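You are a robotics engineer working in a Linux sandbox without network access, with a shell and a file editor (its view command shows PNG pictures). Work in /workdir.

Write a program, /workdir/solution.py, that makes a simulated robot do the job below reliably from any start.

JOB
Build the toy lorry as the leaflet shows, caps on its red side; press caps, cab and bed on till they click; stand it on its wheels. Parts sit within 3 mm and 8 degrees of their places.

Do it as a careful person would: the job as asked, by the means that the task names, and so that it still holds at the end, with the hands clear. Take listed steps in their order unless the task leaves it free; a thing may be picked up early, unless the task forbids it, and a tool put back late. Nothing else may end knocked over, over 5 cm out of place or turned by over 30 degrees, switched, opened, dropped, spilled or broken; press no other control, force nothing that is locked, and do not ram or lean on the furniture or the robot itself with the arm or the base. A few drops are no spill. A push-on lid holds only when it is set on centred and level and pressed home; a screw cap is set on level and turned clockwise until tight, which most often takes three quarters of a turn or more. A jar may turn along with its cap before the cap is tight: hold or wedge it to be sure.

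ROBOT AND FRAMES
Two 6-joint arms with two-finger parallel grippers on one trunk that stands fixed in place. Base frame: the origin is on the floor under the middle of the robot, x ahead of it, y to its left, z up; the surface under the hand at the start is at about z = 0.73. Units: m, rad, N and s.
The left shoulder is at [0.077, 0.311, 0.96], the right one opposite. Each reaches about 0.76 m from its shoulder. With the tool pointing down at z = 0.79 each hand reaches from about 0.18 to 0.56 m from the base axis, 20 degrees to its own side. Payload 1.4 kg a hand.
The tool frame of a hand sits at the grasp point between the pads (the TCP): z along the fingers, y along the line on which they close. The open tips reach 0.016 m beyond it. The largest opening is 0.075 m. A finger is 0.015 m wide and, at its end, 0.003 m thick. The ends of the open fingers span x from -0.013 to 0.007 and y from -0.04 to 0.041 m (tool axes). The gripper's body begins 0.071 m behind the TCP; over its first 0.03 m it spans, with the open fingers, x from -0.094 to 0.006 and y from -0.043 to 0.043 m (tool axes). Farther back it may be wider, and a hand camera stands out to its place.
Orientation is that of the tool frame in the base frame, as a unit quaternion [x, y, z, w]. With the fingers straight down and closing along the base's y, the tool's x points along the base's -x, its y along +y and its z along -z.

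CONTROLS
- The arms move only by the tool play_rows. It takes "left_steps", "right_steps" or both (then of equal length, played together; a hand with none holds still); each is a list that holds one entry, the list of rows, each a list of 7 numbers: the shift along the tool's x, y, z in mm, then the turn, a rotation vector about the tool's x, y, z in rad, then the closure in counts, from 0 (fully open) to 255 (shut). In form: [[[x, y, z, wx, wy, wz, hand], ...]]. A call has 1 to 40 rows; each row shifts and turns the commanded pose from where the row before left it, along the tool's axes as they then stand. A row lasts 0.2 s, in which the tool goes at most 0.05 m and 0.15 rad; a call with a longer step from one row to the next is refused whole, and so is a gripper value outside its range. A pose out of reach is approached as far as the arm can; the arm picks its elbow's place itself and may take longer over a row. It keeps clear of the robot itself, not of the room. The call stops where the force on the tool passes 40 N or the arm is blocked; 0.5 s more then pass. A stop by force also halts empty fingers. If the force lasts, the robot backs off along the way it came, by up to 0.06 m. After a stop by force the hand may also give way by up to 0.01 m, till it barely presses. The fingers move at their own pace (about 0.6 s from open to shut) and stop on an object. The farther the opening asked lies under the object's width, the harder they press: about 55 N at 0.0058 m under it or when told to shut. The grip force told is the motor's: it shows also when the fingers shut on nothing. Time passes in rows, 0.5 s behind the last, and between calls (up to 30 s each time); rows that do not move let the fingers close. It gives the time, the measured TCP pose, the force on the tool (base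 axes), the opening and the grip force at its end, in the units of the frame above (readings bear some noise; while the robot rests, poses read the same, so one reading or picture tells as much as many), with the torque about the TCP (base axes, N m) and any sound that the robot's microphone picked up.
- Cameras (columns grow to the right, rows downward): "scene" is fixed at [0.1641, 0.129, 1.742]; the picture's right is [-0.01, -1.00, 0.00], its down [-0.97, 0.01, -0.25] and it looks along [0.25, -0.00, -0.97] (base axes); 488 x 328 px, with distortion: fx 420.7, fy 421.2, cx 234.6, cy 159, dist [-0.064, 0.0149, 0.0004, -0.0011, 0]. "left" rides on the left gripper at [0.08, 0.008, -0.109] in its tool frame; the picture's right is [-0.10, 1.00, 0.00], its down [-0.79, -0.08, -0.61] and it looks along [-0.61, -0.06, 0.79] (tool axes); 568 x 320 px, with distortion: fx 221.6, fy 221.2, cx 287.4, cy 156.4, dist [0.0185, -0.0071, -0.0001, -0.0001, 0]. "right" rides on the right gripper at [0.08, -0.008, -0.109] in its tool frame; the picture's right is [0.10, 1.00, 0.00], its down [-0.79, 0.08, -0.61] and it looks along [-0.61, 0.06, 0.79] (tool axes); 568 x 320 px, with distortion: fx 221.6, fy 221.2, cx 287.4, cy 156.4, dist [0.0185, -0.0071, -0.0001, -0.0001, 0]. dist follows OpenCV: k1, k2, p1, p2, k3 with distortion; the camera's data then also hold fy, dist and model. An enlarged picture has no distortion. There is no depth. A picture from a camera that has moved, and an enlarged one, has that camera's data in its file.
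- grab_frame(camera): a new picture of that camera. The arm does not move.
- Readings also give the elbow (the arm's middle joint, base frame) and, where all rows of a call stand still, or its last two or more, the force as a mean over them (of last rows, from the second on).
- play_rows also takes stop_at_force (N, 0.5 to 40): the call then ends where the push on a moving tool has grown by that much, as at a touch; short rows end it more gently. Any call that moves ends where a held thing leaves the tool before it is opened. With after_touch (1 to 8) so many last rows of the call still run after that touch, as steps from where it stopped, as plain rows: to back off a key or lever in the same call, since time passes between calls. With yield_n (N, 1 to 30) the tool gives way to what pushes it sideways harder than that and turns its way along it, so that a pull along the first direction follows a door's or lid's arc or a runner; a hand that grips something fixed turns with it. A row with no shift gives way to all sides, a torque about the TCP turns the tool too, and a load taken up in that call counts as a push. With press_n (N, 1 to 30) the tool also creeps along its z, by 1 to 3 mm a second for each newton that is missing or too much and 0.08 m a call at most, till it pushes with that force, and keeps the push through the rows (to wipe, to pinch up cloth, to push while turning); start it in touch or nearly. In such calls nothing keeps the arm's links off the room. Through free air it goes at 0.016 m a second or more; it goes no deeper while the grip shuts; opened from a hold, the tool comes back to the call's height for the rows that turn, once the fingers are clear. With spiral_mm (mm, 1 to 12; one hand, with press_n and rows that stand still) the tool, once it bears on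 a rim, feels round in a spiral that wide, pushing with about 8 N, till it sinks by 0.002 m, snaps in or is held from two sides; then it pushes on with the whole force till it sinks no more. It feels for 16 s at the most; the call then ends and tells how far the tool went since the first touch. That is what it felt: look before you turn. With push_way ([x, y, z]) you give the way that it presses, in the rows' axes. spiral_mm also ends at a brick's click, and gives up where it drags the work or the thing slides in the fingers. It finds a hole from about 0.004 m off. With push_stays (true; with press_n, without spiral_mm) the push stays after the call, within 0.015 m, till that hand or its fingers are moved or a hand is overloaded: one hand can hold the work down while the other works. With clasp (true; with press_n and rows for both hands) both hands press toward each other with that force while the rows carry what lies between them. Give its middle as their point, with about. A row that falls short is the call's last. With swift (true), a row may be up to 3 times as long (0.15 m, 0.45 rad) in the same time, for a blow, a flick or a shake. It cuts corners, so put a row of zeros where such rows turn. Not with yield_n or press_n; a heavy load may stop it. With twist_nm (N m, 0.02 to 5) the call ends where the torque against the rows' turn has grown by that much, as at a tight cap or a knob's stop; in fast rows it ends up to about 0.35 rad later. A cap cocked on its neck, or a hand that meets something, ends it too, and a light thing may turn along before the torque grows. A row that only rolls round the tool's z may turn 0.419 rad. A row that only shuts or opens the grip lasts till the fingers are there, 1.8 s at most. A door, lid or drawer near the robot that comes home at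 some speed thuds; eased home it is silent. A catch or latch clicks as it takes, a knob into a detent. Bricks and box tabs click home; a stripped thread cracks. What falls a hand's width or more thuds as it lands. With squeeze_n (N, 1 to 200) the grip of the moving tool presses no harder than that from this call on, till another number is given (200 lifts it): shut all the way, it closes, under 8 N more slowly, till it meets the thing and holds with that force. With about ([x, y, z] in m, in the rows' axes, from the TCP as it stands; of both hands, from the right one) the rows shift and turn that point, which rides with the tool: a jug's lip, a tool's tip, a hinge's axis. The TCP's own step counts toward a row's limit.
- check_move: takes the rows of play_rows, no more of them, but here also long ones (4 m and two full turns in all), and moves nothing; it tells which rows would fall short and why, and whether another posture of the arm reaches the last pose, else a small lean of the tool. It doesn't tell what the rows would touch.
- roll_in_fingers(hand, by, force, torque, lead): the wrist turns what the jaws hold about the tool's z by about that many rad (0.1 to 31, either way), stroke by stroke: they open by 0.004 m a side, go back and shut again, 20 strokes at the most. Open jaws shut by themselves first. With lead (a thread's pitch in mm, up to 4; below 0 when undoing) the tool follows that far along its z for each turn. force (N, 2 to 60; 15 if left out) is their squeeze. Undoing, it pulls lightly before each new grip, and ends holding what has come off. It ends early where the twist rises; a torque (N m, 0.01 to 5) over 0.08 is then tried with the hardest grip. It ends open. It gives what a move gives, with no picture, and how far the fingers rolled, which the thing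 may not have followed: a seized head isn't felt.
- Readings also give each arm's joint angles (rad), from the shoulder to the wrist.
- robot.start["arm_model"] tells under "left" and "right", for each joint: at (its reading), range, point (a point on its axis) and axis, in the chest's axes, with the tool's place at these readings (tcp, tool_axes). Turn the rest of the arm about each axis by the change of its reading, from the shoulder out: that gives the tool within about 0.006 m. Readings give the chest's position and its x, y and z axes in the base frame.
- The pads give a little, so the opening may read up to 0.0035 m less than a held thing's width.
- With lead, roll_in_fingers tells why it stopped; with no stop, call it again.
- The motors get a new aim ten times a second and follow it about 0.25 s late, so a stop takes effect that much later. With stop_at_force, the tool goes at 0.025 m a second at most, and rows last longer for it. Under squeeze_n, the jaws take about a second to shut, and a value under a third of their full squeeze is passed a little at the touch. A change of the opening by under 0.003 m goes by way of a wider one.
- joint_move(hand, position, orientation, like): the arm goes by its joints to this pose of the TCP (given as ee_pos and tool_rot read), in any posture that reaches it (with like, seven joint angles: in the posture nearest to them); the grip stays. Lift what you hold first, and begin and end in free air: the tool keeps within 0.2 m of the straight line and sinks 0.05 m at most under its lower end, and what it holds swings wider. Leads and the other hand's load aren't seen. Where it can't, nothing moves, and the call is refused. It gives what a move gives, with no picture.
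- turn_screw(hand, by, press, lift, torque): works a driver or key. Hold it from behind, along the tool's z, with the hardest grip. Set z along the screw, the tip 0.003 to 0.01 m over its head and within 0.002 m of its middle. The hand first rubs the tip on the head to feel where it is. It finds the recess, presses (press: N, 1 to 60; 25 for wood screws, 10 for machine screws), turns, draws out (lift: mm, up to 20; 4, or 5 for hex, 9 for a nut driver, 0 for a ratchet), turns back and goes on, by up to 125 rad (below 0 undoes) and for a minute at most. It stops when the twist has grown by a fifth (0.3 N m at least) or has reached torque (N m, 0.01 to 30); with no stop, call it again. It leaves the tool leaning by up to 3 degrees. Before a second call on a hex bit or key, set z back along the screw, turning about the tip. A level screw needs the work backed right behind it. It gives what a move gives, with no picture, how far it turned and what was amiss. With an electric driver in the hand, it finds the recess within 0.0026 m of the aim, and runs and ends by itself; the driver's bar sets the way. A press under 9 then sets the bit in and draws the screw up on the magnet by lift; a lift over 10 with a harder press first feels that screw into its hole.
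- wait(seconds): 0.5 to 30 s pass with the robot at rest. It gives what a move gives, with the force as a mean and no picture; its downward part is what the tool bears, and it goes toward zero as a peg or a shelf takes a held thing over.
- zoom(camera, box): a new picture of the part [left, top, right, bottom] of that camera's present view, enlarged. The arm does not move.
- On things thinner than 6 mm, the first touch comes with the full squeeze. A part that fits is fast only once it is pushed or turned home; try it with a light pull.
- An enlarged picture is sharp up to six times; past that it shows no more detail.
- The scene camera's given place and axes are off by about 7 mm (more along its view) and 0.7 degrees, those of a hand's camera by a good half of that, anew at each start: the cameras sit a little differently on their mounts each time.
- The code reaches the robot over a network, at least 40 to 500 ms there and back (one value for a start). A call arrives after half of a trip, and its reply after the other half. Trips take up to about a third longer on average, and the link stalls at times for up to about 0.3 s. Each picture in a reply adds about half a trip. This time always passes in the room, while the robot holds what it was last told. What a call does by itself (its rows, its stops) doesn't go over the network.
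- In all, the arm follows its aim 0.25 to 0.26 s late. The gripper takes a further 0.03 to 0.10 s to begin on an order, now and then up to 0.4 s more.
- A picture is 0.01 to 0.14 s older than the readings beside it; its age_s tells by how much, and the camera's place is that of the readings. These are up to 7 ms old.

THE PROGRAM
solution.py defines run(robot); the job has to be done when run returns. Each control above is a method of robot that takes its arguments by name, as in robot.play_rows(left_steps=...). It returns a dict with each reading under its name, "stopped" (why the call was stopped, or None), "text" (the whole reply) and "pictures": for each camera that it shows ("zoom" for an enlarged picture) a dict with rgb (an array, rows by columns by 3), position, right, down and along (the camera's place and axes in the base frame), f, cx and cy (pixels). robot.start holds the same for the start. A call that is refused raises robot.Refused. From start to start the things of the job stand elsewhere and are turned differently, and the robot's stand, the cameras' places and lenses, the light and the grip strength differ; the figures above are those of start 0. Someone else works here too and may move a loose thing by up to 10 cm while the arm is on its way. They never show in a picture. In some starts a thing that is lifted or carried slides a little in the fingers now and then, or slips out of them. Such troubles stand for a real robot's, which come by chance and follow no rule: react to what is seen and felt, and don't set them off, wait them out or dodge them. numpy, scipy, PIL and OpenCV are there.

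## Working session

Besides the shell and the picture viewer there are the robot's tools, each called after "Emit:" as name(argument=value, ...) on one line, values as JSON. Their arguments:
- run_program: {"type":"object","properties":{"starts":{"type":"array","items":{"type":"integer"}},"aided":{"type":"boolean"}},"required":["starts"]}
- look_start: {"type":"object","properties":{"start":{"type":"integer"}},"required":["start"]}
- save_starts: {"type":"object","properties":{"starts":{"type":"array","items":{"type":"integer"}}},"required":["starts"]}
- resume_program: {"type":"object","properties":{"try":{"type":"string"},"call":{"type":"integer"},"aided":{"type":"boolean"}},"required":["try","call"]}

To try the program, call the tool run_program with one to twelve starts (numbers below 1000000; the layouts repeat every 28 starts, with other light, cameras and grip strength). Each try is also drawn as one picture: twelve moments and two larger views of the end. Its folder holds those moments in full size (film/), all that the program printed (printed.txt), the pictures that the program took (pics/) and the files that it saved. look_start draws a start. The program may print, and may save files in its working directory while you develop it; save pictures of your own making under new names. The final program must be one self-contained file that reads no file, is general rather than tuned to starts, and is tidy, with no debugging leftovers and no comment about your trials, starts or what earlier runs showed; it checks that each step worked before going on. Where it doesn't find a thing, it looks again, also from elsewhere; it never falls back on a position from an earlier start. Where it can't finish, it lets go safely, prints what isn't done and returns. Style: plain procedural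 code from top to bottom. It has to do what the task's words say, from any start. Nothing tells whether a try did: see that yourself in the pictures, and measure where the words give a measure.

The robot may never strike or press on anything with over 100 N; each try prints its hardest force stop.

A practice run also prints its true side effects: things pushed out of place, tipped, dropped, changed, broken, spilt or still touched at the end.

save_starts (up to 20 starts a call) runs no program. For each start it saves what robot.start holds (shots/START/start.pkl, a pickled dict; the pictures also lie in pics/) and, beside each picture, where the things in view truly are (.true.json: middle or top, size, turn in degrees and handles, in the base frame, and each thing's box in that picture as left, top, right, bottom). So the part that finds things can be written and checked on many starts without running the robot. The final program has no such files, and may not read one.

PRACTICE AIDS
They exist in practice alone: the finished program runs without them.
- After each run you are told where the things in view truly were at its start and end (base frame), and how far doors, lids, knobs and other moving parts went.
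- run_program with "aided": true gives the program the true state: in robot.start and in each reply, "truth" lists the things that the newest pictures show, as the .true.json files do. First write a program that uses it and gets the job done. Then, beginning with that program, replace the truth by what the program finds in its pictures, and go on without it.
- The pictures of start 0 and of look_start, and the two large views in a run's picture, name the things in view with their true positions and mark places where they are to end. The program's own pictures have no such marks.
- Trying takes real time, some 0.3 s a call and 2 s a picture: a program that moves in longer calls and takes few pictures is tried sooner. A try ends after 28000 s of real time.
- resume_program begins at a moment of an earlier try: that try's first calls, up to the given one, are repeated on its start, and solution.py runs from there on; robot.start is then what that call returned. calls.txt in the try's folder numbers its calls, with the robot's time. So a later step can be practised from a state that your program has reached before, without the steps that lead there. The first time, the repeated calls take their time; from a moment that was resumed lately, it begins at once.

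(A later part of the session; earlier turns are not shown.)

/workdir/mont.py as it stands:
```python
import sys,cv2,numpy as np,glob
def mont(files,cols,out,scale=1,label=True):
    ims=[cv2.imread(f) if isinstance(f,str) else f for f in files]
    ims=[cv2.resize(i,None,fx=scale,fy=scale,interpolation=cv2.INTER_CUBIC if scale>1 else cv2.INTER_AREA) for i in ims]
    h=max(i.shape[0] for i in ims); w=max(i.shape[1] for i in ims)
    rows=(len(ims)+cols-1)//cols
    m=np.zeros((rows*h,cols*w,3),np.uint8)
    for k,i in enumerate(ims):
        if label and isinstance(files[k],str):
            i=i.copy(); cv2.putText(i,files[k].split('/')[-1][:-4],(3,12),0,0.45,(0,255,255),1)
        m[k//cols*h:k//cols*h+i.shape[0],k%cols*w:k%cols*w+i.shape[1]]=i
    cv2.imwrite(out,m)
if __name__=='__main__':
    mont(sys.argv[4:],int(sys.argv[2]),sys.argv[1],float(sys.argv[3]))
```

View /workdir/runs/051_start264/film.png

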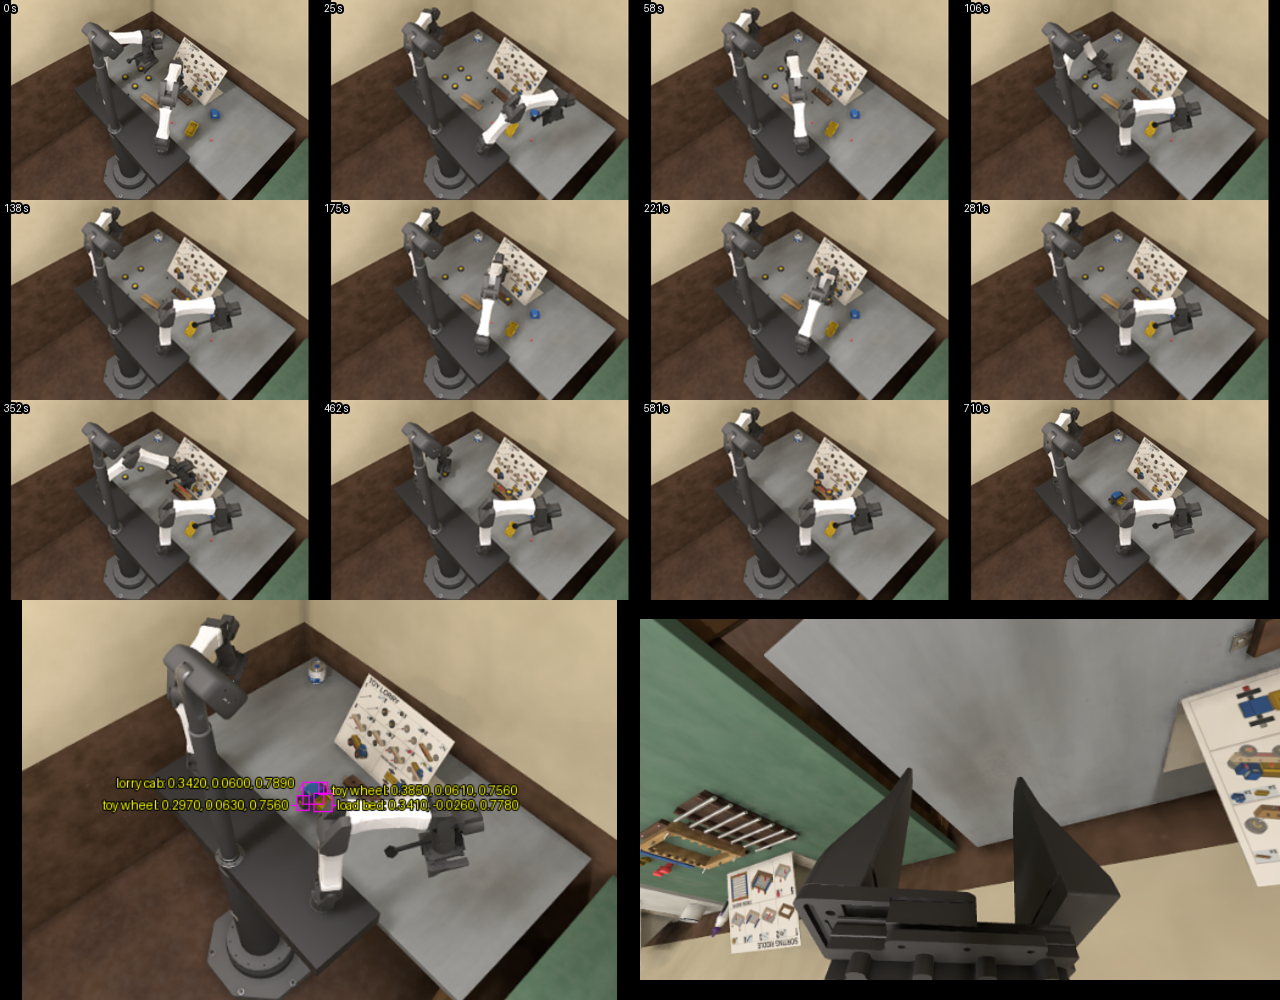

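```bash
cd /workdir && cat > v/end051.txt <<'EOF'
253: chassis 317 -31 758 119; axle 291 17 755 0; wheel 383 -58 756 0; spacer 371 -65 755 0; wheel 252 -4 756 0; spacer 265 3 755 0; axle 345 -79 755 0; wheel 306 -100 756 0; spacer 317 31 755 0; wheel 329 38 756 0; spacer 319 -93 755 0; cap 396 -51 755 0; cab 292 15 789 119; bed 333 -60 778 119
281: chassis 322 -32 758 120; axle 295 15 755 0; wheel 387 -58 756 0; spacer 269 1 755 0; wheel 256 -6 756 0; spacer 323 -95 755 0; axle 349 -80 755 0; wheel 311 -102 756 0; spacer 320 30 755 0; wheel 333 37 756 0; spacer 375 -65 755 0; cap 400 -51 755 0; cab 296 14 789 120; bed 339 -61 778 120
272: chassis 302 -114 758 -31; axle 349 -142 755 0; wheel 277 -49 756 0; spacer 364 -118 755 0; wheel 372 -105 756 0; spacer 270 -61 755 0; axle 255 -85 755 0; wheel 232 -123 756 0; spacer 334 -167 755 0; wheel 326 -179 756 0; spacer 239 -111 755 0; cap 319 -192 756 0; cap 225 -135 755 0; cab 347 -141 789 -31; bed 274 -97 778 149
273: chassis 279 144 758 -150; axle 232 116 755 0; wheel 253 78 756 0; spacer 341 145 755 0; wheel 349 133 756 0; spacer 246 91 755 0; axle 327 171 755 0; wheel 305 209 756 0; spacer 312 196 755 0; wheel 210 154 756 0; spacer 217 142 755 0; cap 203 167 755 0; cap 298 221 755 0; cab 233 117 789 -150; bed 308 160 778 -150
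263: chassis 365 4 758 60; axle 393 51 755 0; wheel 376 -66 756 0; spacer 312 -29 755 0; wheel 431 29 756 0; spacer 419 36 755 0; axle 338 -44 755 0; wheel 300 -22 756 0; spacer 367 66 755 0; wheel 355 73 756 0; spacer 363 -59 755 0; cap 443 22 755 0; cap 388 -73 755 0; cab 392 50 789 60; bed 348 -25 778 60
265: chassis 319 60 758 60; axle 346 108 755 0; wheel 329 -9 756 0; spacer 317 -2 755 0; wheel 253 35 756 0; spacer 372 93 755 0; axle 291 13 755 0; wheel 384 86 756 0; spacer 266 27 755 0; wheel 308 130 756 0; spacer 321 123 755 0; cap 397 79 755 0; cap 342 -17 755 0; cab 346 106 789 60; bed 303 31 778 -120
276: chassis 292 4 758 90; axle 292 59 755 0; wheel 336 59 756 0; spacer 322 59 755 0; wheel 249 59 756 0; spacer 263 59 755 0; axle 293 -51 755 0; wheel 337 -51 756 0; spacer 263 -51 755 0; wheel 249 -51 756 0; spacer 322 -51 755 0; cap 351 -51 755 0; cap 350 59 755 0; cab 292 57 789 90; bed 292 -29 778 -90
267: chassis 368 28 758 90; axle 367 83 755 0; wheel 411 -27 756 0; spacer 397 -27 755 0; wheel 323 83 756 0; spacer 337 83 755 0; axle 367 -27 755 0; wheel 323 -27 756 0; spacer 337 -27 755 0; wheel 410 83 756 0; spacer 396 83 755 0; cap 425 -26 755 0; cap 425 83 755 0; cab 367 81 789 90; bed 368 -5 778 90
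261: chassis 341 -2 758 90; axle 341 53 755 0; wheel 385 -56 756 0; spacer 370 53 755 0; wheel 297 53 756 0; spacer 311 -57 755 0; axle 341 -57 755 0; wheel 384 53 756 0; spacer 311 53 755 0; wheel 297 -57 756 0; spacer 371 -56 755 0; cap 399 53 756 0; cap 400 -56 755 0; cab 341 51 789 90; bed 341 -35 778 90
264: chassis 341 7 758 89; axle 341 62 756 0; wheel 297 63 756 0; spacer 371 62 755 0; wheel 385 61 756 0; spacer 311 63 755 0; axle 340 -48 755 0; wheel 296 -47 756 0; spacer 311 -47 755 0; wheel 384 -49 756 0; spacer 370 -49 755 0; cap 399 -50 755 0; cap 400 61 756 0; cab 342 60 789 89; bed 341 -26 778 90
275: chassis 342 6 758 90; axle 341 61 755 0; wheel 385 -49 756 0; spacer 371 61 755 0; wheel 297 61 756 0; spacer 371 -49 755 0; axle 341 -49 755 0; wheel 385 61 756 0; spacer 311 61 755 0; wheel 297 -49 756 0; spacer 311 -49 755 0; cap 400 61 755 0; cap 400 -49 755 0; cab 342 59 789 90; bed 342 -27 778 90
252: chassis 408 307 758 -30; axle 455 279 755 0; wheel 477 317 756 0; spacer 376 360 755 0; wheel 433 241 756 0; spacer 440 253 755 0; axle 360 334 755 0; wheel 338 296 756 0; spacer 470 305 755 0; wheel 383 372 756 0; spacer 345 308 755 0; cap 426 228 755 0; cap 331 284 755 0; cab 454 280 789 -30; bed 380 323 778 -30
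EOF
python3 v/endcheck.py v/end051.txt; for s in 264 281 252 253; do ls runs/051_start$s/pics/*.png | tail -4; done | tr '\n' ' '; python3 mont.py v/m.png 4 0.62 $(for s in 264 281 252 253; do ls runs/051_start$s/pics/*.png | tail -4; done)
```

```text
253 z 758.0 axle 1.3 wheel 1.7 spacer 2.0 cap 0.9 cab 0.8 cab° 0.0 bed 0.1 bed° 0.0 | listed {'axle': 2, 'wheel': 4, 'spacer': 4, 'cap': 1, 'cab': 1, 'bed': 1}
281 z 758.0 axle 0.8 wheel 1.5 spacer 1.6 cap 1.1 cab 0.5 cab° 0.0 bed 0.7 bed° 0.0 | listed {'axle': 2, 'wheel': 4, 'spacer': 4, 'cap': 1, 'cab': 1, 'bed': 1}
272 z 758.0 axle 0.7 wheel 1.0 spacer 1.0 cap 1.4 cab 0.5 cab° 0.0 bed 0.3 bed° 0.0 | listed {'axle': 2, 'wheel': 4, 'spacer': 4, 'cap': 2, 'cab': 1, 'bed': 1}
273 z 758.0 axle 0.8 wheel 1.5 spacer 1.4 cap 1.8 cab 0.5 cab° 0.0 bed 0.7 bed° 0.0 | listed {'axle': 2, 'wheel': 4, 'spacer': 4, 'cap': 2, 'cab': 1, 'bed': 1}
263 z 758.0 axle 0.8 wheel 1.7 spacer 1.8 cap 0.6 cab 0.5 cab° 0.0 bed 0.7 bed° 0.0 | listed {'axle': 2, 'wheel': 4, 'spacer': 4, 'cap': 2, 'cab': 1, 'bed': 1}
265 z 758.0 axle 0.8 wheel 1.7 spacer 1.0 cap 1.1 cab 0.5 cab° 0.0 bed 0.7 bed° 0.0 | listed {'axle': 2, 'wheel': 4, 'spacer': 4, 'cap': 2, 'cab': 1, 'bed': 1}
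276 z 758.0 axle 1.0 wheel 2.0 spacer 1.0 cap 1.0 cab 0.0 cab° 0.0 bed 0.0 bed° 0.0 | listed {'axle': 2, 'wheel': 4, 'spacer': 4, 'cap': 2, 'cab': 1, 'bed': 1}
267 z 758.0 axle 1.0 wheel 2.0 spacer 2.0 cap 2.2 cab 1.0 cab° 0.0 bed 0.0 bed° 0.0 | listed {'axle': 2, 'wheel': 4, 'spacer': 4, 'cap': 2, 'cab': 1, 'bed': 1}
261 z 758.0 axle 0.0 wheel 1.4 spacer 1.4 cap 1.4 cab 0.0 cab° 0.0 bed 0.0 bed° 0.0 | listed {'axle': 2, 'wheel': 4, 'spacer': 4, 'cap': 2, 'cab': 1, 'bed': 1}
264 z 758.0 axle 1.4 wheel 2.0 spacer 2.0 cap 1.4 cab 0.1 cab° 0.0 bed 0.6 bed° 1.0 | listed {'axle': 2, 'wheel': 4, 'spacer': 4, 'cap': 2, 'cab': 1, 'bed': 1}
275 z 758.0 axle 1.0 wheel 2.0 spacer 2.0 cap 1.0 cab 0.0 cab° 0.0 bed 0.0 bed° 0.0 | listed {'axle': 2, 'wheel': 4, 'spacer': 4, 'cap': 2, 'cab': 1, 'bed': 1}
252 z 758.0 axle 0.8 wheel 1.7 spacer 1.8 cap 0.6 cab 0.5 cab° 0.0 bed 0.8 bed° 0.0 | listed {'axle': 2, 'wheel': 4, 'spacer': 4, 'cap': 2, 'cab': 1, 'bed': 1}
runs/051_start264/pics/537_zoom.png runs/051_start264/pics/539_zoom.png runs/051_start264/pics/541_zoom.png runs/051_start264/pics/547_zoom.png runs/051_start281/pics/694_zoom.png runs/051_start281/pics/696_zoom.png runs/051_start281/pics/698_zoom.png runs/051_start281/pics/705_zoom.png runs/051_start252/pics/617_zoom.png runs/051_start252/pics/619_zoom.png runs/051_start252/pics/621_zoom.png runs/051_start252/pics/627_zoom.png runs/051_start253/pics/584_zoom.png runs/051_start253/pics/586_zoom.png runs/051_start253/pics/588_zoom.png runs/051_start253/pics/595_zoom.png 
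```

View /workdir/v/m.png

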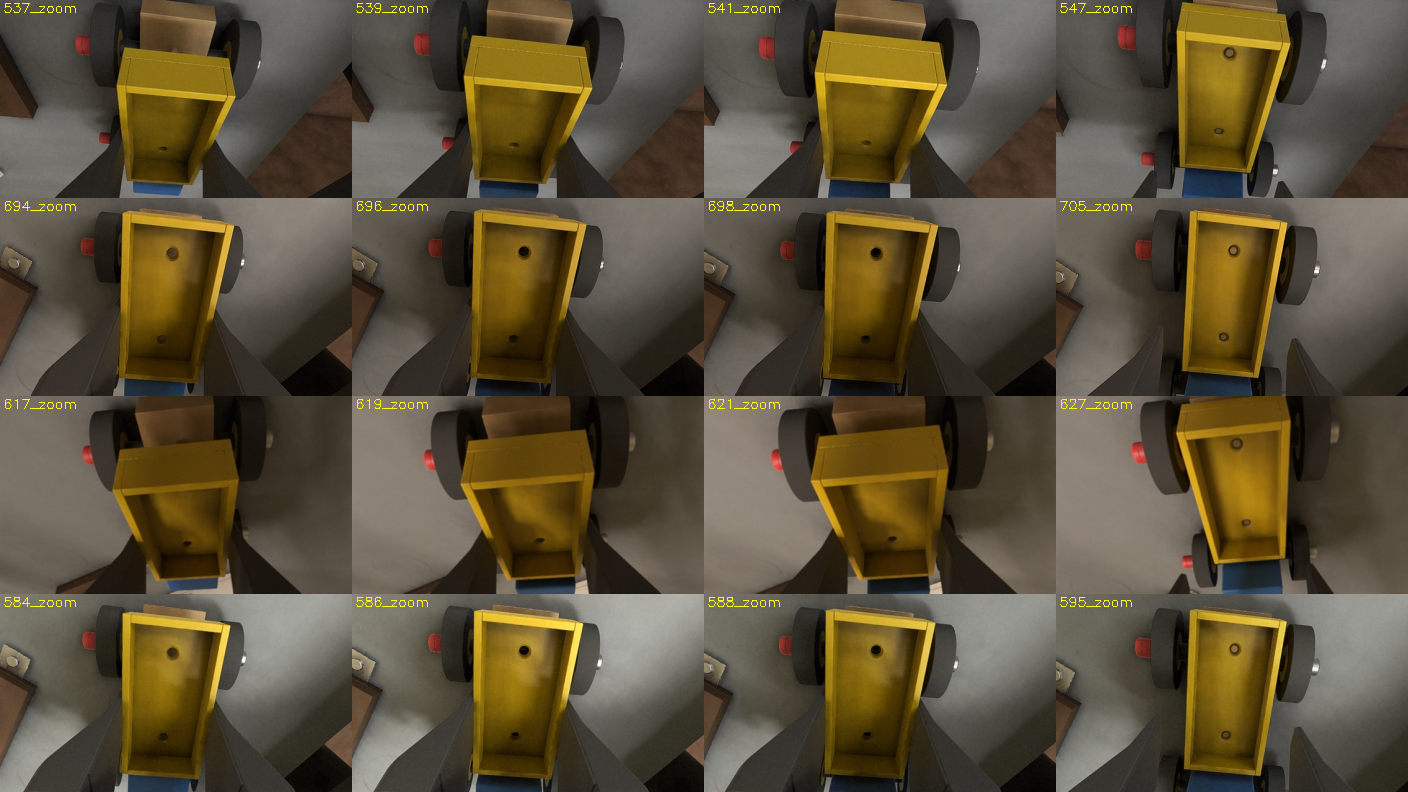

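```bash
cd /workdir && cmp solution.py v/final_051.py && echo same && wc -l solution.py && ls runs | tail -15 && ls runs/051_start253 && ls runs/051_start253/pics | tail -40 && cat runs/051_start253/printed.txt | tail -40
```

```text
same
2310 solution.py
048_start248
049_start207
050_start211
051_start252
051_start253
051_start261
051_start263
051_start264
051_start265
051_start267
051_start272
051_start273
051_start275
051_start276
051_start281
calls.txt
film
film.png
pics
printed.txt
solution.py
545_zoom.json
545_zoom.png
547_zoom.json
547_zoom.png
549_zoom.json
549_zoom.png
551_zoom.json
551_zoom.png
553_zoom.json
553_zoom.png
560_zoom.json
560_zoom.png
563_zoom.json
563_zoom.png
564_zoom.json
564_zoom.png
566_zoom.json
566_zoom.png
568_zoom.json
568_zoom.png
572_zoom.json
572_zoom.png
575_zoom.json
575_zoom.png
577_zoom.json
577_zoom.png
578_zoom.json
578_zoom.png
580_zoom.json
580_zoom.png
582_zoom.json
582_zoom.png
584_zoom.json
584_zoom.png
586_zoom.json
586_zoom.png
588_zoom.json
588_zoom.png
595_zoom.json
595_zoom.png
Setback: the spacer is not where it was.
Setback: the spacer is not where it was.
The lorry is built and stands on its wheels.
```

```bash
cd /workdir && ls runs/051_start281/pics | tail -40 && cat runs/051_start281/printed.txt | tail -40; cat v/endcheck.py; python3 v/endcheck.py v/end051.txt
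```

```text
652_zoom.json
652_zoom.png
654_zoom.json
654_zoom.png
656_zoom.json
656_zoom.png
658_zoom.json
658_zoom.png
660_zoom.json
660_zoom.png
670_zoom.json
670_zoom.png
674_zoom.json
674_zoom.png
675_zoom.json
675_zoom.png
677_zoom.json
677_zoom.png
679_zoom.json
679_zoom.png
682_zoom.json
682_zoom.png
685_zoom.json
685_zoom.png
687_zoom.json
687_zoom.png
688_zoom.json
688_zoom.png
690_zoom.json
690_zoom.png
692_zoom.json
692_zoom.png
694_zoom.json
694_zoom.png
696_zoom.json
696_zoom.png
698_zoom.json
698_zoom.png
705_zoom.json
705_zoom.png
The lorry is built and stands on its wheels.
"""Reads lines 'START: name x y z turn; ...' (mm) and prints the worst misplacement in the chassis frame."""
import sys, numpy as np
PL={'axle':[(s*55,0) for s in(1,-1)],'wheel':[(s*55,t*43) for s in(1,-1) for t in(1,-1)],
    'spacer':[(s*55,t*29) for s in(1,-1) for t in(1,-1)],'cap':[(s*55,-59) for s in(1,-1)],'cab':[(53,0)],'bed':[(-33,0)]}
DZ={'axle':-3,'wheel':-2,'spacer':-3,'cap':-3,'cab':31,'bed':20}
for line in open(sys.argv[1]):
    if not line.strip(): continue
    st,rest=line.split(':'); P=[p.split() for p in rest.split(';')]
    P=[(p[0],np.array(p[1:4],float),float(p[4])) for p in P]
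    c=[p for p in P if p[0]=='chassis'][0]; a=np.radians(c[2]); R=np.array([[np.cos(a),np.sin(a)],[-np.sin(a),np.cos(a)]])
    worst={};used={}
    for k,p,t in P:
        if k=='chassis': continue
        q=R@(p-c[1])[:2]; d=[np.hypot(np.linalg.norm(q-pl),p[2]-c[1][2]-DZ[k]) for pl in PL[k]]
        used.setdefault(k,[]).append(int(np.argmin(d))); worst[k]=max(worst.get(k,0),min(d))
        if k in('cab','bed'):
            m=360 if k=='cab' else 180; worst[k+'°']=abs((t-c[2]+m/2)%m-m/2)
    print(st,'z',c[1][2],' '.join(f'{k} {v:.1f}' for k,v in worst.items()),'| listed',{k:len(set(v)) for k,v in used.items()})
253 z 758.0 axle 1.3 wheel 1.7 spacer 2.0 cap 0.9 cab 0.8 cab° 0.0 bed 0.1 bed° 0.0 | listed {'axle': 2, 'wheel': 4, 'spacer': 4, 'cap': 1, 'cab': 1, 'bed': 1}
281 z 758.0 axle 0.8 wheel 1.5 spacer 1.6 cap 1.1 cab 0.5 cab° 0.0 bed 0.7 bed° 0.0 | listed {'axle': 2, 'wheel': 4, 'spacer': 4, 'cap': 1, 'cab': 1, 'bed': 1}
272 z 758.0 axle 0.7 wheel 1.0 spacer 1.0 cap 1.4 cab 0.5 cab° 0.0 bed 0.3 bed° 0.0 | listed {'axle': 2, 'wheel': 4, 'spacer': 4, 'cap': 2, 'cab': 1, 'bed': 1}
273 z 758.0 axle 0.8 wheel 1.5 spacer 1.4 cap 1.8 cab 0.5 cab° 0.0 bed 0.7 bed° 0.0 | listed {'axle': 2, 'wheel': 4, 'spacer': 4, 'cap': 2, 'cab': 1, 'bed': 1}
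263 z 758.0 axle 0.8 wheel 1.7 spacer 1.8 cap 0.6 cab 0.5 cab° 0.0 bed 0.7 bed° 0.0 | listed {'axle': 2, 'wheel': 4, 'spacer': 4, 'cap': 2, 'cab': 1, 'bed': 1}
265 z 758.0 axle 0.8 wheel 1.7 spacer 1.0 cap 1.1 cab 0.5 cab° 0.0 bed 0.7 bed° 0.0 | listed {'axle': 2, 'wheel': 4, 'spacer': 4, 'cap': 2, 'cab': 1, 'bed': 1}
276 z 758.0 axle 1.0 wheel 2.0 spacer 1.0 cap 1.0 cab 0.0 cab° 0.0 bed 0.0 bed° 0.0 | listed {'axle': 2, 'wheel': 4, 'spacer': 4, 'cap': 2, 'cab': 1, 'bed': 1}
267 z 758.0 axle 1.0 wheel 2.0 spacer 2.0 cap 2.2 cab 1.0 cab° 0.0 bed 0.0 bed° 0.0 | listed {'axle': 2, 'wheel': 4, 'spacer': 4, 'cap': 2, 'cab': 1, 'bed': 1}
261 z 758.0 axle 0.0 wheel 1.4 spacer 1.4 cap 1.4 cab 0.0 cab° 0.0 bed 0.0 bed° 0.0 | listed {'axle': 2, 'wheel': 4, 'spacer': 4, 'cap': 2, 'cab': 1, 'bed': 1}
264 z 758.0 axle 1.4 wheel 2.0 spacer 2.0 cap 1.4 cab 0.1 cab° 0.0 bed 0.6 bed° 1.0 | listed {'axle': 2, 'wheel': 4, 'spacer': 4, 'cap': 2, 'cab': 1, 'bed': 1}
275 z 758.0 axle 1.0 wheel 2.0 spacer 2.0 cap 1.0 cab 0.0 cab° 0.0 bed 0.0 bed° 0.0 | listed {'axle': 2, 'wheel': 4, 'spacer': 4, 'cap': 2, 'cab': 1, 'bed': 1}
252 z 758.0 axle 0.8 wheel 1.7 spacer 1.8 cap 0.6 cab 0.5 cab° 0.0 bed 0.8 bed° 0.0 | listed {'axle': 2, 'wheel': 4, 'spacer': 4, 'cap': 2, 'cab': 1, 'bed': 1}
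```

```bash
cd /workdir && ls runs/051_start253/film runs/051_start281/film && tail -130 runs/051_start253/calls.txt | cut -c1-150 | head -130
```

```text
runs/051_start253/film:
00_0s.png
01_22s.png
02_48s.png
03_133s.png
04_181s.png
05_223s.png
06_282s.png
07_356s.png
08_469s.png
09_581s.png
10_680s.png
11_827s.png

runs/051_start281/film:
00_0s.png
01_36s.png
02_73s.png
03_113s.png
04_163s.png
05_205s.png
06_293s.png
07_362s.png
08_529s.png
09_748s.png
10_832s.png
11_967s.png
428 653.2 s zoom
429 654.5 s play_rows
430 656.3 s play_rows
431 656.3 s zoom
432 661.3 s play_rows
433 661.4 s zoom
434 661.8 s zoom
435 663.5 s play_rows
436 663.6 s zoom
437 664.6 s play_rows
438 664.7 s zoom
439 665.7 s play_rows
440 665.8 s zoom
441 667.0 s play_rows
442 667.8 s play_rows
443 668.7 s play_rows
444 669.5 s play_rows
445 670.9 s play_rows
446 672.6 s play_rows
447 674.6 s play_rows
448 675.6 s play_rows
449 676.8 s play_rows
450 679.4 s play_rows
451 679.4 s zoom
452 679.8 s zoom
453 685.2 s play_rows
454 686.4 s play_rows
455 688.9 s play_rows
456 689.0 s zoom
457 701.8 s play_rows
458 703.1 s play_rows
459 709.6 s play_rows
460 709.6 s zoom
461 710.0 s zoom
462 712.3 s play_rows
463 712.4 s zoom
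464 714.6 s play_rows
465 714.7 s zoom
466 716.5 s play_rows
467 716.6 s zoom
468 717.8 s play_rows
469 718.8 s play_rows
470 718.9 s zoom
471 720.3 s play_rows
472 721.3 s play_rows
473 722.4 s play_rows
474 723.4 s play_rows
475 724.4 s play_rows
476 725.4 s play_rows
477 726.9 s play_rows
478 727.0 s zoom
479 732.1 s play_rows
480 732.2 s zoom
481 732.6 s zoom
482 734.3 s play_rows
483 734.3 s zoom
484 736.1 s play_rows
485 736.2 s zoom
486 737.7 s play_rows
487 738.6 s play_rows
488 739.8 s play_rows
489 742.6 s play_rows
490 742.6 s zoom
491 744.0 s play_rows
492 750.4 s play_rows
493 750.5 s zoom
494 750.8 s zoom
495 752.9 s play_rows
496 752.9 s zoom
497 755.3 s play_rows
498 755.4 s zoom
499 756.6 s play_rows
500 757.6 s play_rows
501 757.6 s zoom
502 759.0 s play_rows
503 761.4 s play_rows
504 761.5 s zoom
505 768.7 s play_rows
506 768.8 s zoom
507 769.1 s zoom
508 770.3 s play_rows
509 770.3 s zoom
510 771.9 s play_rows
511 772.0 s zoom
512 773.4 s play_rows
513 773.5 s zoom
514 774.7 s play_rows
515 774.7 s zoom
516 776.5 s play_rows
517 777.5 s play_rows
518 778.7 s play_rows
519 779.6 s play_rows
520 780.6 s play_rows
521 784.0 s play_rows
522 784.1 s zoom
523 785.6 s play_rows
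524 790.2 s play_rows
525 790.3 s zoom
526 790.8 s zoom
527 792.7 s play_rows
528 792.8 s zoom
529 794.5 s play_rows
530 794.6 s zoom
531 795.5 s play_rows
532 796.3 s play_rows
533 796.3 s zoom
534 798.1 s play_rows
535 800.1 s play_rows
536 800.2 s zoom
537 804.9 s play_rows
538 805.0 s zoom
539 805.2 s zoom
540 806.4 s play_rows
541 806.5 s zoom
542 808.2 s play_rows
543 808.3 s zoom
544 810.2 s play_rows
545 810.3 s zoom
546 811.7 s play_rows
547 811.8 s zoom
548 813.0 s play_rows
549 813.0 s zoom
550 814.8 s play_rows
551 815.8 s play_rows
552 817.0 s play_rows
553 817.9 s play_rows
554 819.1 s play_rows
555 822.1 s play_rows
556 822.1 s zoom
557 827.2 s play_rows
```

View /workdir/runs/051_start253/film.png

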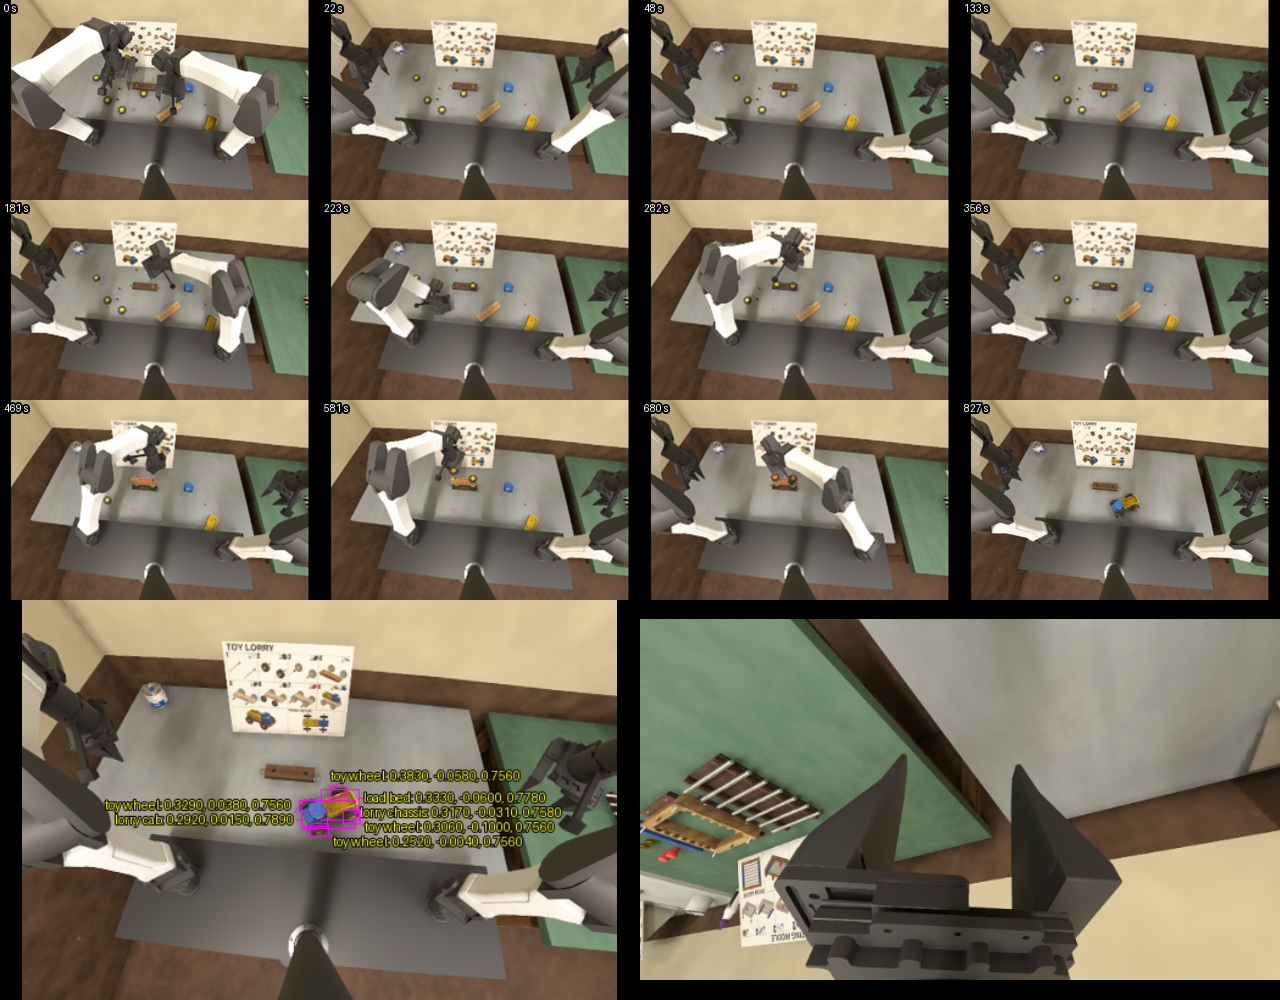

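View /workdir/runs/051_start281/film.png

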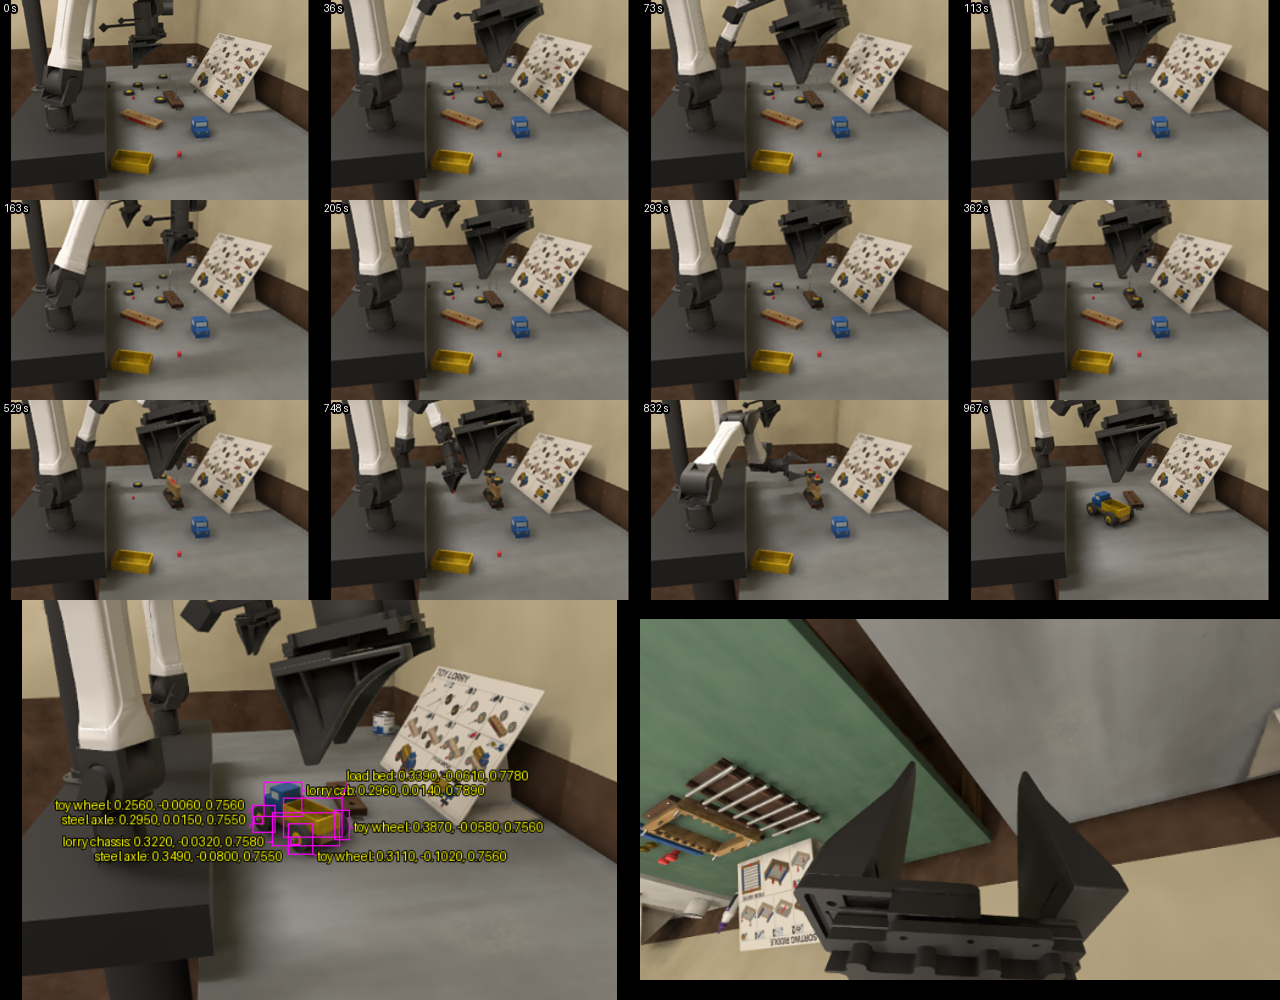

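```bash
cd /workdir && ls runs/051_start253/pics/*.png | tail -42 | xargs -n1 basename | tr '\n' ' '; echo; python3 mont.py v/m253.png 7 0.32 $(ls runs/051_start253/pics/*.png | tail -42); python3 mont.py v/m281.png 7 0.32 $(ls runs/051_start281/pics/*.png | tail -42); python3 -c "
from PIL import Image
print(Image.open('v/m253.png').size)"
```

```text
486_zoom.png 487_zoom.png 492_zoom.png 496_zoom.png 497_zoom.png 499_zoom.png 501_zoom.png 504_zoom.png 507_zoom.png 515_zoom.png 517_zoom.png 518_zoom.png 520_zoom.png 522_zoom.png 527_zoom.png 530_zoom.png 531_zoom.png 533_zoom.png 536_zoom.png 539_zoom.png 542_zoom.png 544_zoom.png 545_zoom.png 547_zoom.png 549_zoom.png 551_zoom.png 553_zoom.png 560_zoom.png 563_zoom.png 564_zoom.png 566_zoom.png 568_zoom.png 572_zoom.png 575_zoom.png 577_zoom.png 578_zoom.png 580_zoom.png 582_zoom.png 584_zoom.png 586_zoom.png 588_zoom.png 595_zoom.png 
(1274, 612)
```

View /workdir/v/m253.png

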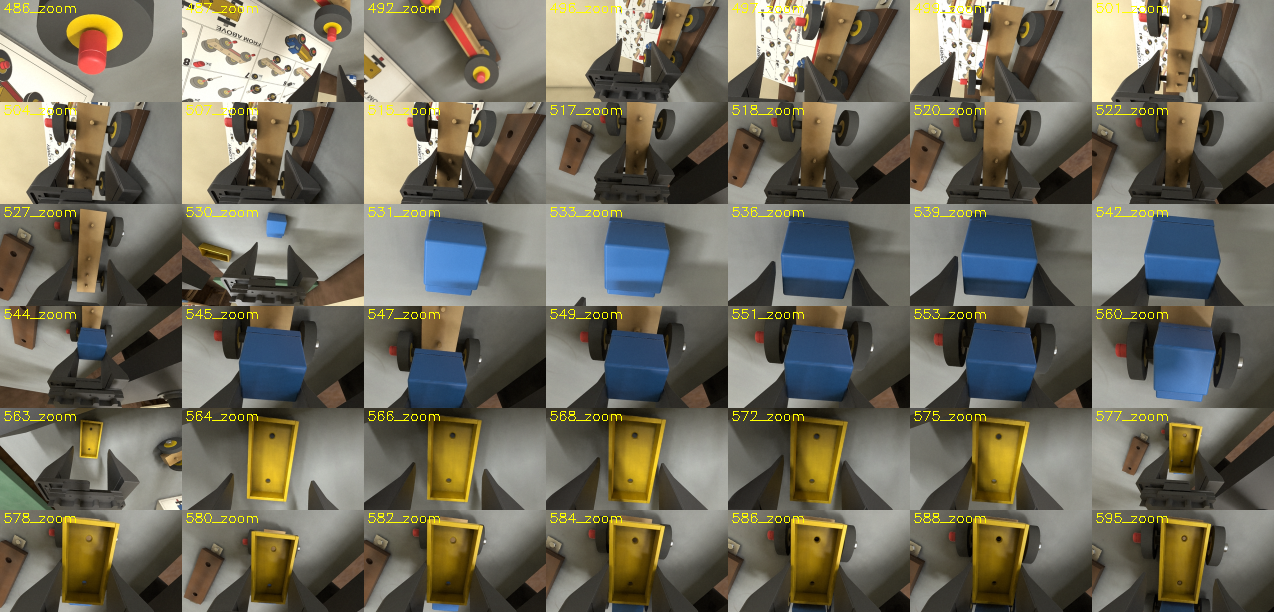

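View /workdir/v/m281.png

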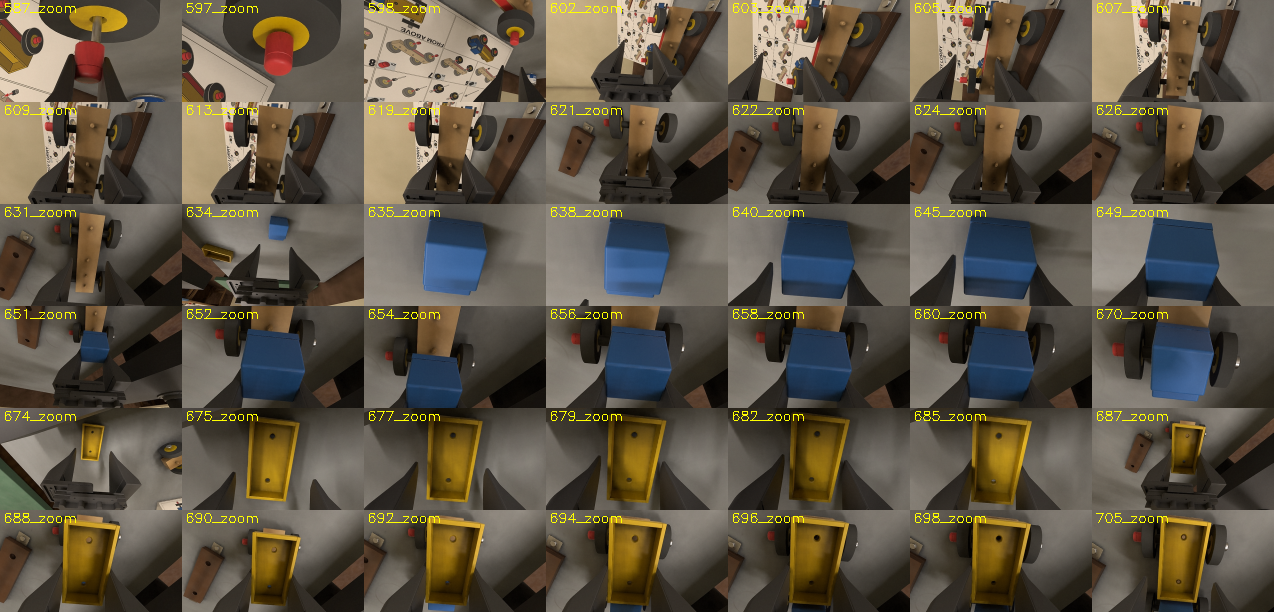

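```bash
cd /workdir && grep -E '^(264|281|252|267|265):' v/end051.txt; python3 mont.py v/m264.png 7 0.32 $(ls runs/051_start264/pics/*.png | tail -35); ls runs/051_start264/pics/*.png | tail -3; cat $(ls runs/051_start264/pics/*.json | tail -1)
```

```text
281: chassis 322 -32 758 120; axle 295 15 755 0; wheel 387 -58 756 0; spacer 269 1 755 0; wheel 256 -6 756 0; spacer 323 -95 755 0; axle 349 -80 755 0; wheel 311 -102 756 0; spacer 320 30 755 0; wheel 333 37 756 0; spacer 375 -65 755 0; cap 400 -51 755 0; cab 296 14 789 120; bed 339 -61 778 120
265: chassis 319 60 758 60; axle 346 108 755 0; wheel 329 -9 756 0; spacer 317 -2 755 0; wheel 253 35 756 0; spacer 372 93 755 0; axle 291 13 755 0; wheel 384 86 756 0; spacer 266 27 755 0; wheel 308 130 756 0; spacer 321 123 755 0; cap 397 79 755 0; cap 342 -17 755 0; cab 346 106 789 60; bed 303 31 778 -120
267: chassis 368 28 758 90; axle 367 83 755 0; wheel 411 -27 756 0; spacer 397 -27 755 0; wheel 323 83 756 0; spacer 337 83 755 0; axle 367 -27 755 0; wheel 323 -27 756 0; spacer 337 -27 755 0; wheel 410 83 756 0; spacer 396 83 755 0; cap 425 -26 755 0; cap 425 83 755 0; cab 367 81 789 90; bed 368 -5 778 90
264: chassis 341 7 758 89; axle 341 62 756 0; wheel 297 63 756 0; spacer 371 62 755 0; wheel 385 61 756 0; spacer 311 63 755 0; axle 340 -48 755 0; wheel 296 -47 756 0; spacer 311 -47 755 0; wheel 384 -49 756 0; spacer 370 -49 755 0; cap 399 -50 755 0; cap 400 61 756 0; cab 342 60 789 89; bed 341 -26 778 90
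252: chassis 408 307 758 -30; axle 455 279 755 0; wheel 477 317 756 0; spacer 376 360 755 0; wheel 433 241 756 0; spacer 440 253 755 0; axle 360 334 755 0; wheel 338 296 756 0; spacer 470 305 755 0; wheel 383 372 756 0; spacer 345 308 755 0; cap 426 228 755 0; cap 331 284 755 0; cab 454 280 789 -30; bed 380 323 778 -30
runs/051_start264/pics/539_zoom.png
runs/051_start264/pics/541_zoom.png
runs/051_start264/pics/547_zoom.png
{"position": [0.3481, -0.1463, 0.927], "right": [-0.9991, -0.0385, 0.0174], "down": [-0.0045, 0.5059, 0.8626], "along": [-0.042, 0.8617, -0.5056], "f": 465.9, "cx": 258.3, "cy": 326.8, "age_s": 0.126}
```

View /workdir/v/m264.png

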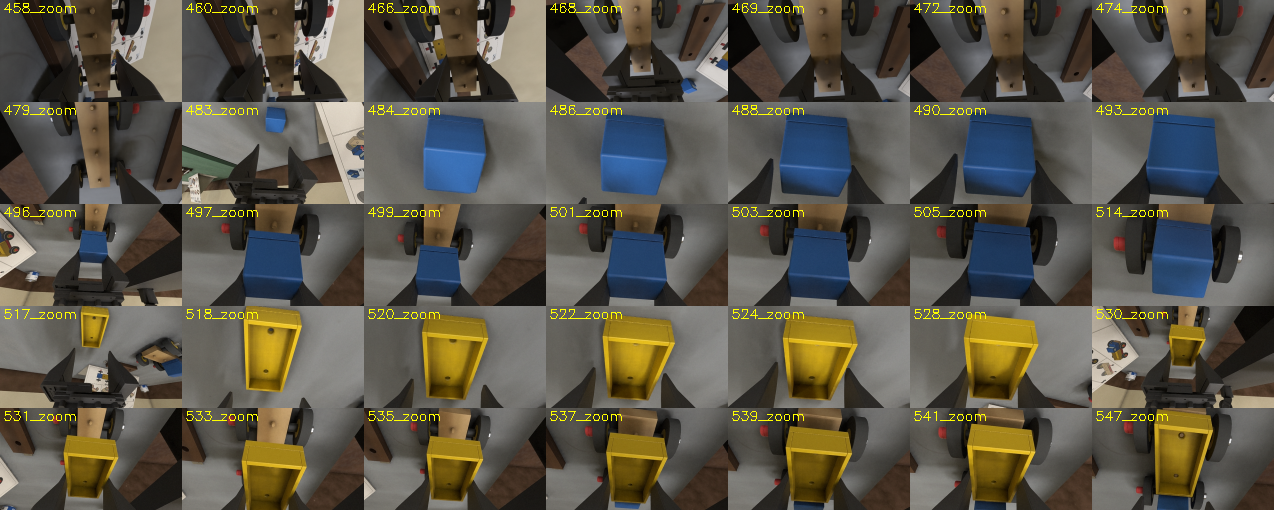

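```bash
cd /workdir; sed -n 1,110p solution.py
```

```text
"""Builds the toy lorry on the two axles that stand in the jig, then stands it on its wheels.

The hand cameras find the parts by colour and measure them by fitting their outlines. A Kalman
filter joins these measurements and learns on the way how far each arm truly is from its readings.
"""
import functools
import itertools

import cv2
import numpy as np
from scipy.spatial import ConvexHull
from scipy.spatial.transform import Rotation

MM = 0.001
DEG = np.pi / 180
UP = np.array([0.0, 0.0, 1.0])
HANDS = ("left", "right")


class Record:
    """Named values."""

    def __init__(self, **values):
        self.__dict__.update(values)


class Setback(Exception):
    """An attempt at a step has failed."""


# ---------------------------------------------------------------- poses


def turn_x(a):
    c, s = np.cos(a), np.sin(a)
    return np.array([[1, 0, 0], [0, c, -s], [0, s, c]])


def turn_y(a):
    c, s = np.cos(a), np.sin(a)
    return np.array([[c, 0, s], [0, 1, 0], [-s, 0, c]])


def turn_z(a):
    c, s = np.cos(a), np.sin(a)
    return np.array([[c, -s, 0], [s, c, 0], [0, 0, 1]])


def rotation(vector):
    return cv2.Rodrigues(np.array(vector, float))[0]


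def rotation_vector(R):
    return Rotation.from_matrix(R).as_rotvec()


def pose(position=(0, 0, 0), R=np.eye(3)):
    T = np.eye(4)
    T[:3, :3], T[:3, 3] = R, position
    return T


def inverse(T):
    return pose(-T[:3, :3].T @ T[:3, 3], T[:3, :3].T)


def apply(T, points):
    return np.asarray(points) @ T[:3, :3].T + T[:3, 3]


def shifted(T, shift):
    return pose(T[:3, 3] + shift, T[:3, :3])


def nudged(T, step):
    """T after a shift and a turn about its own origin, both along the axes T is given in."""
    return pose(T[:3, 3] + step[:3], rotation(step[3:]) @ T[:3, :3])


def difference(A, B):
    """The step that nudges B to A."""
    return np.r_[A[:3, 3] - B[:3, 3], rotation_vector(A[:3, :3] @ B[:3, :3].T)]


def leaning(position, heading, lean):
    """A tool pose with the fingers down, leaning so that they point toward the heading."""
    return pose(position, turn_z(heading) @ turn_y(np.pi - lean))


def norm(v):
    return np.linalg.norm(v, axis=-1)


# ---------------------------------------------------------------- the arms

BASE = {"left": np.array([0.06, 0.3, 0.96]), "right": np.array([0.06, -0.3, 0.96])}
OUTWARD = {"left": 1.0, "right": -1.0}
SHOULDER, UPPER_ARM, WRIST = 0.02, 0.264, 0.074
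FOREARM, FOREARM_BEND = np.hypot(0.06, 0.245), np.arctan2(0.06, 0.245)
WRIST_TO_TCP = np.array([0.044, 0.0, 0.1663])
JOINT_LOW = np.array([-2.58, -1.535, 0.40, -1.535, -1.535, -2.059])
JOINT_HIGH = np.array([2.58, 2.059, 3.054, 1.535, 1.535, 2.059])
STRAIGHTEST = JOINT_LOW[2] + 0.035


def arm_chain(hand, q):
    """Shoulder, elbow, forearm's end, wrist frame and tool pose for six joint angles."""
    swing, tilt = turn_z(q[0]), q[1] + q[2] + q[3]
    out = swing[:, 0]
    shoulder = BASE[hand] + SHOULDER * out
```

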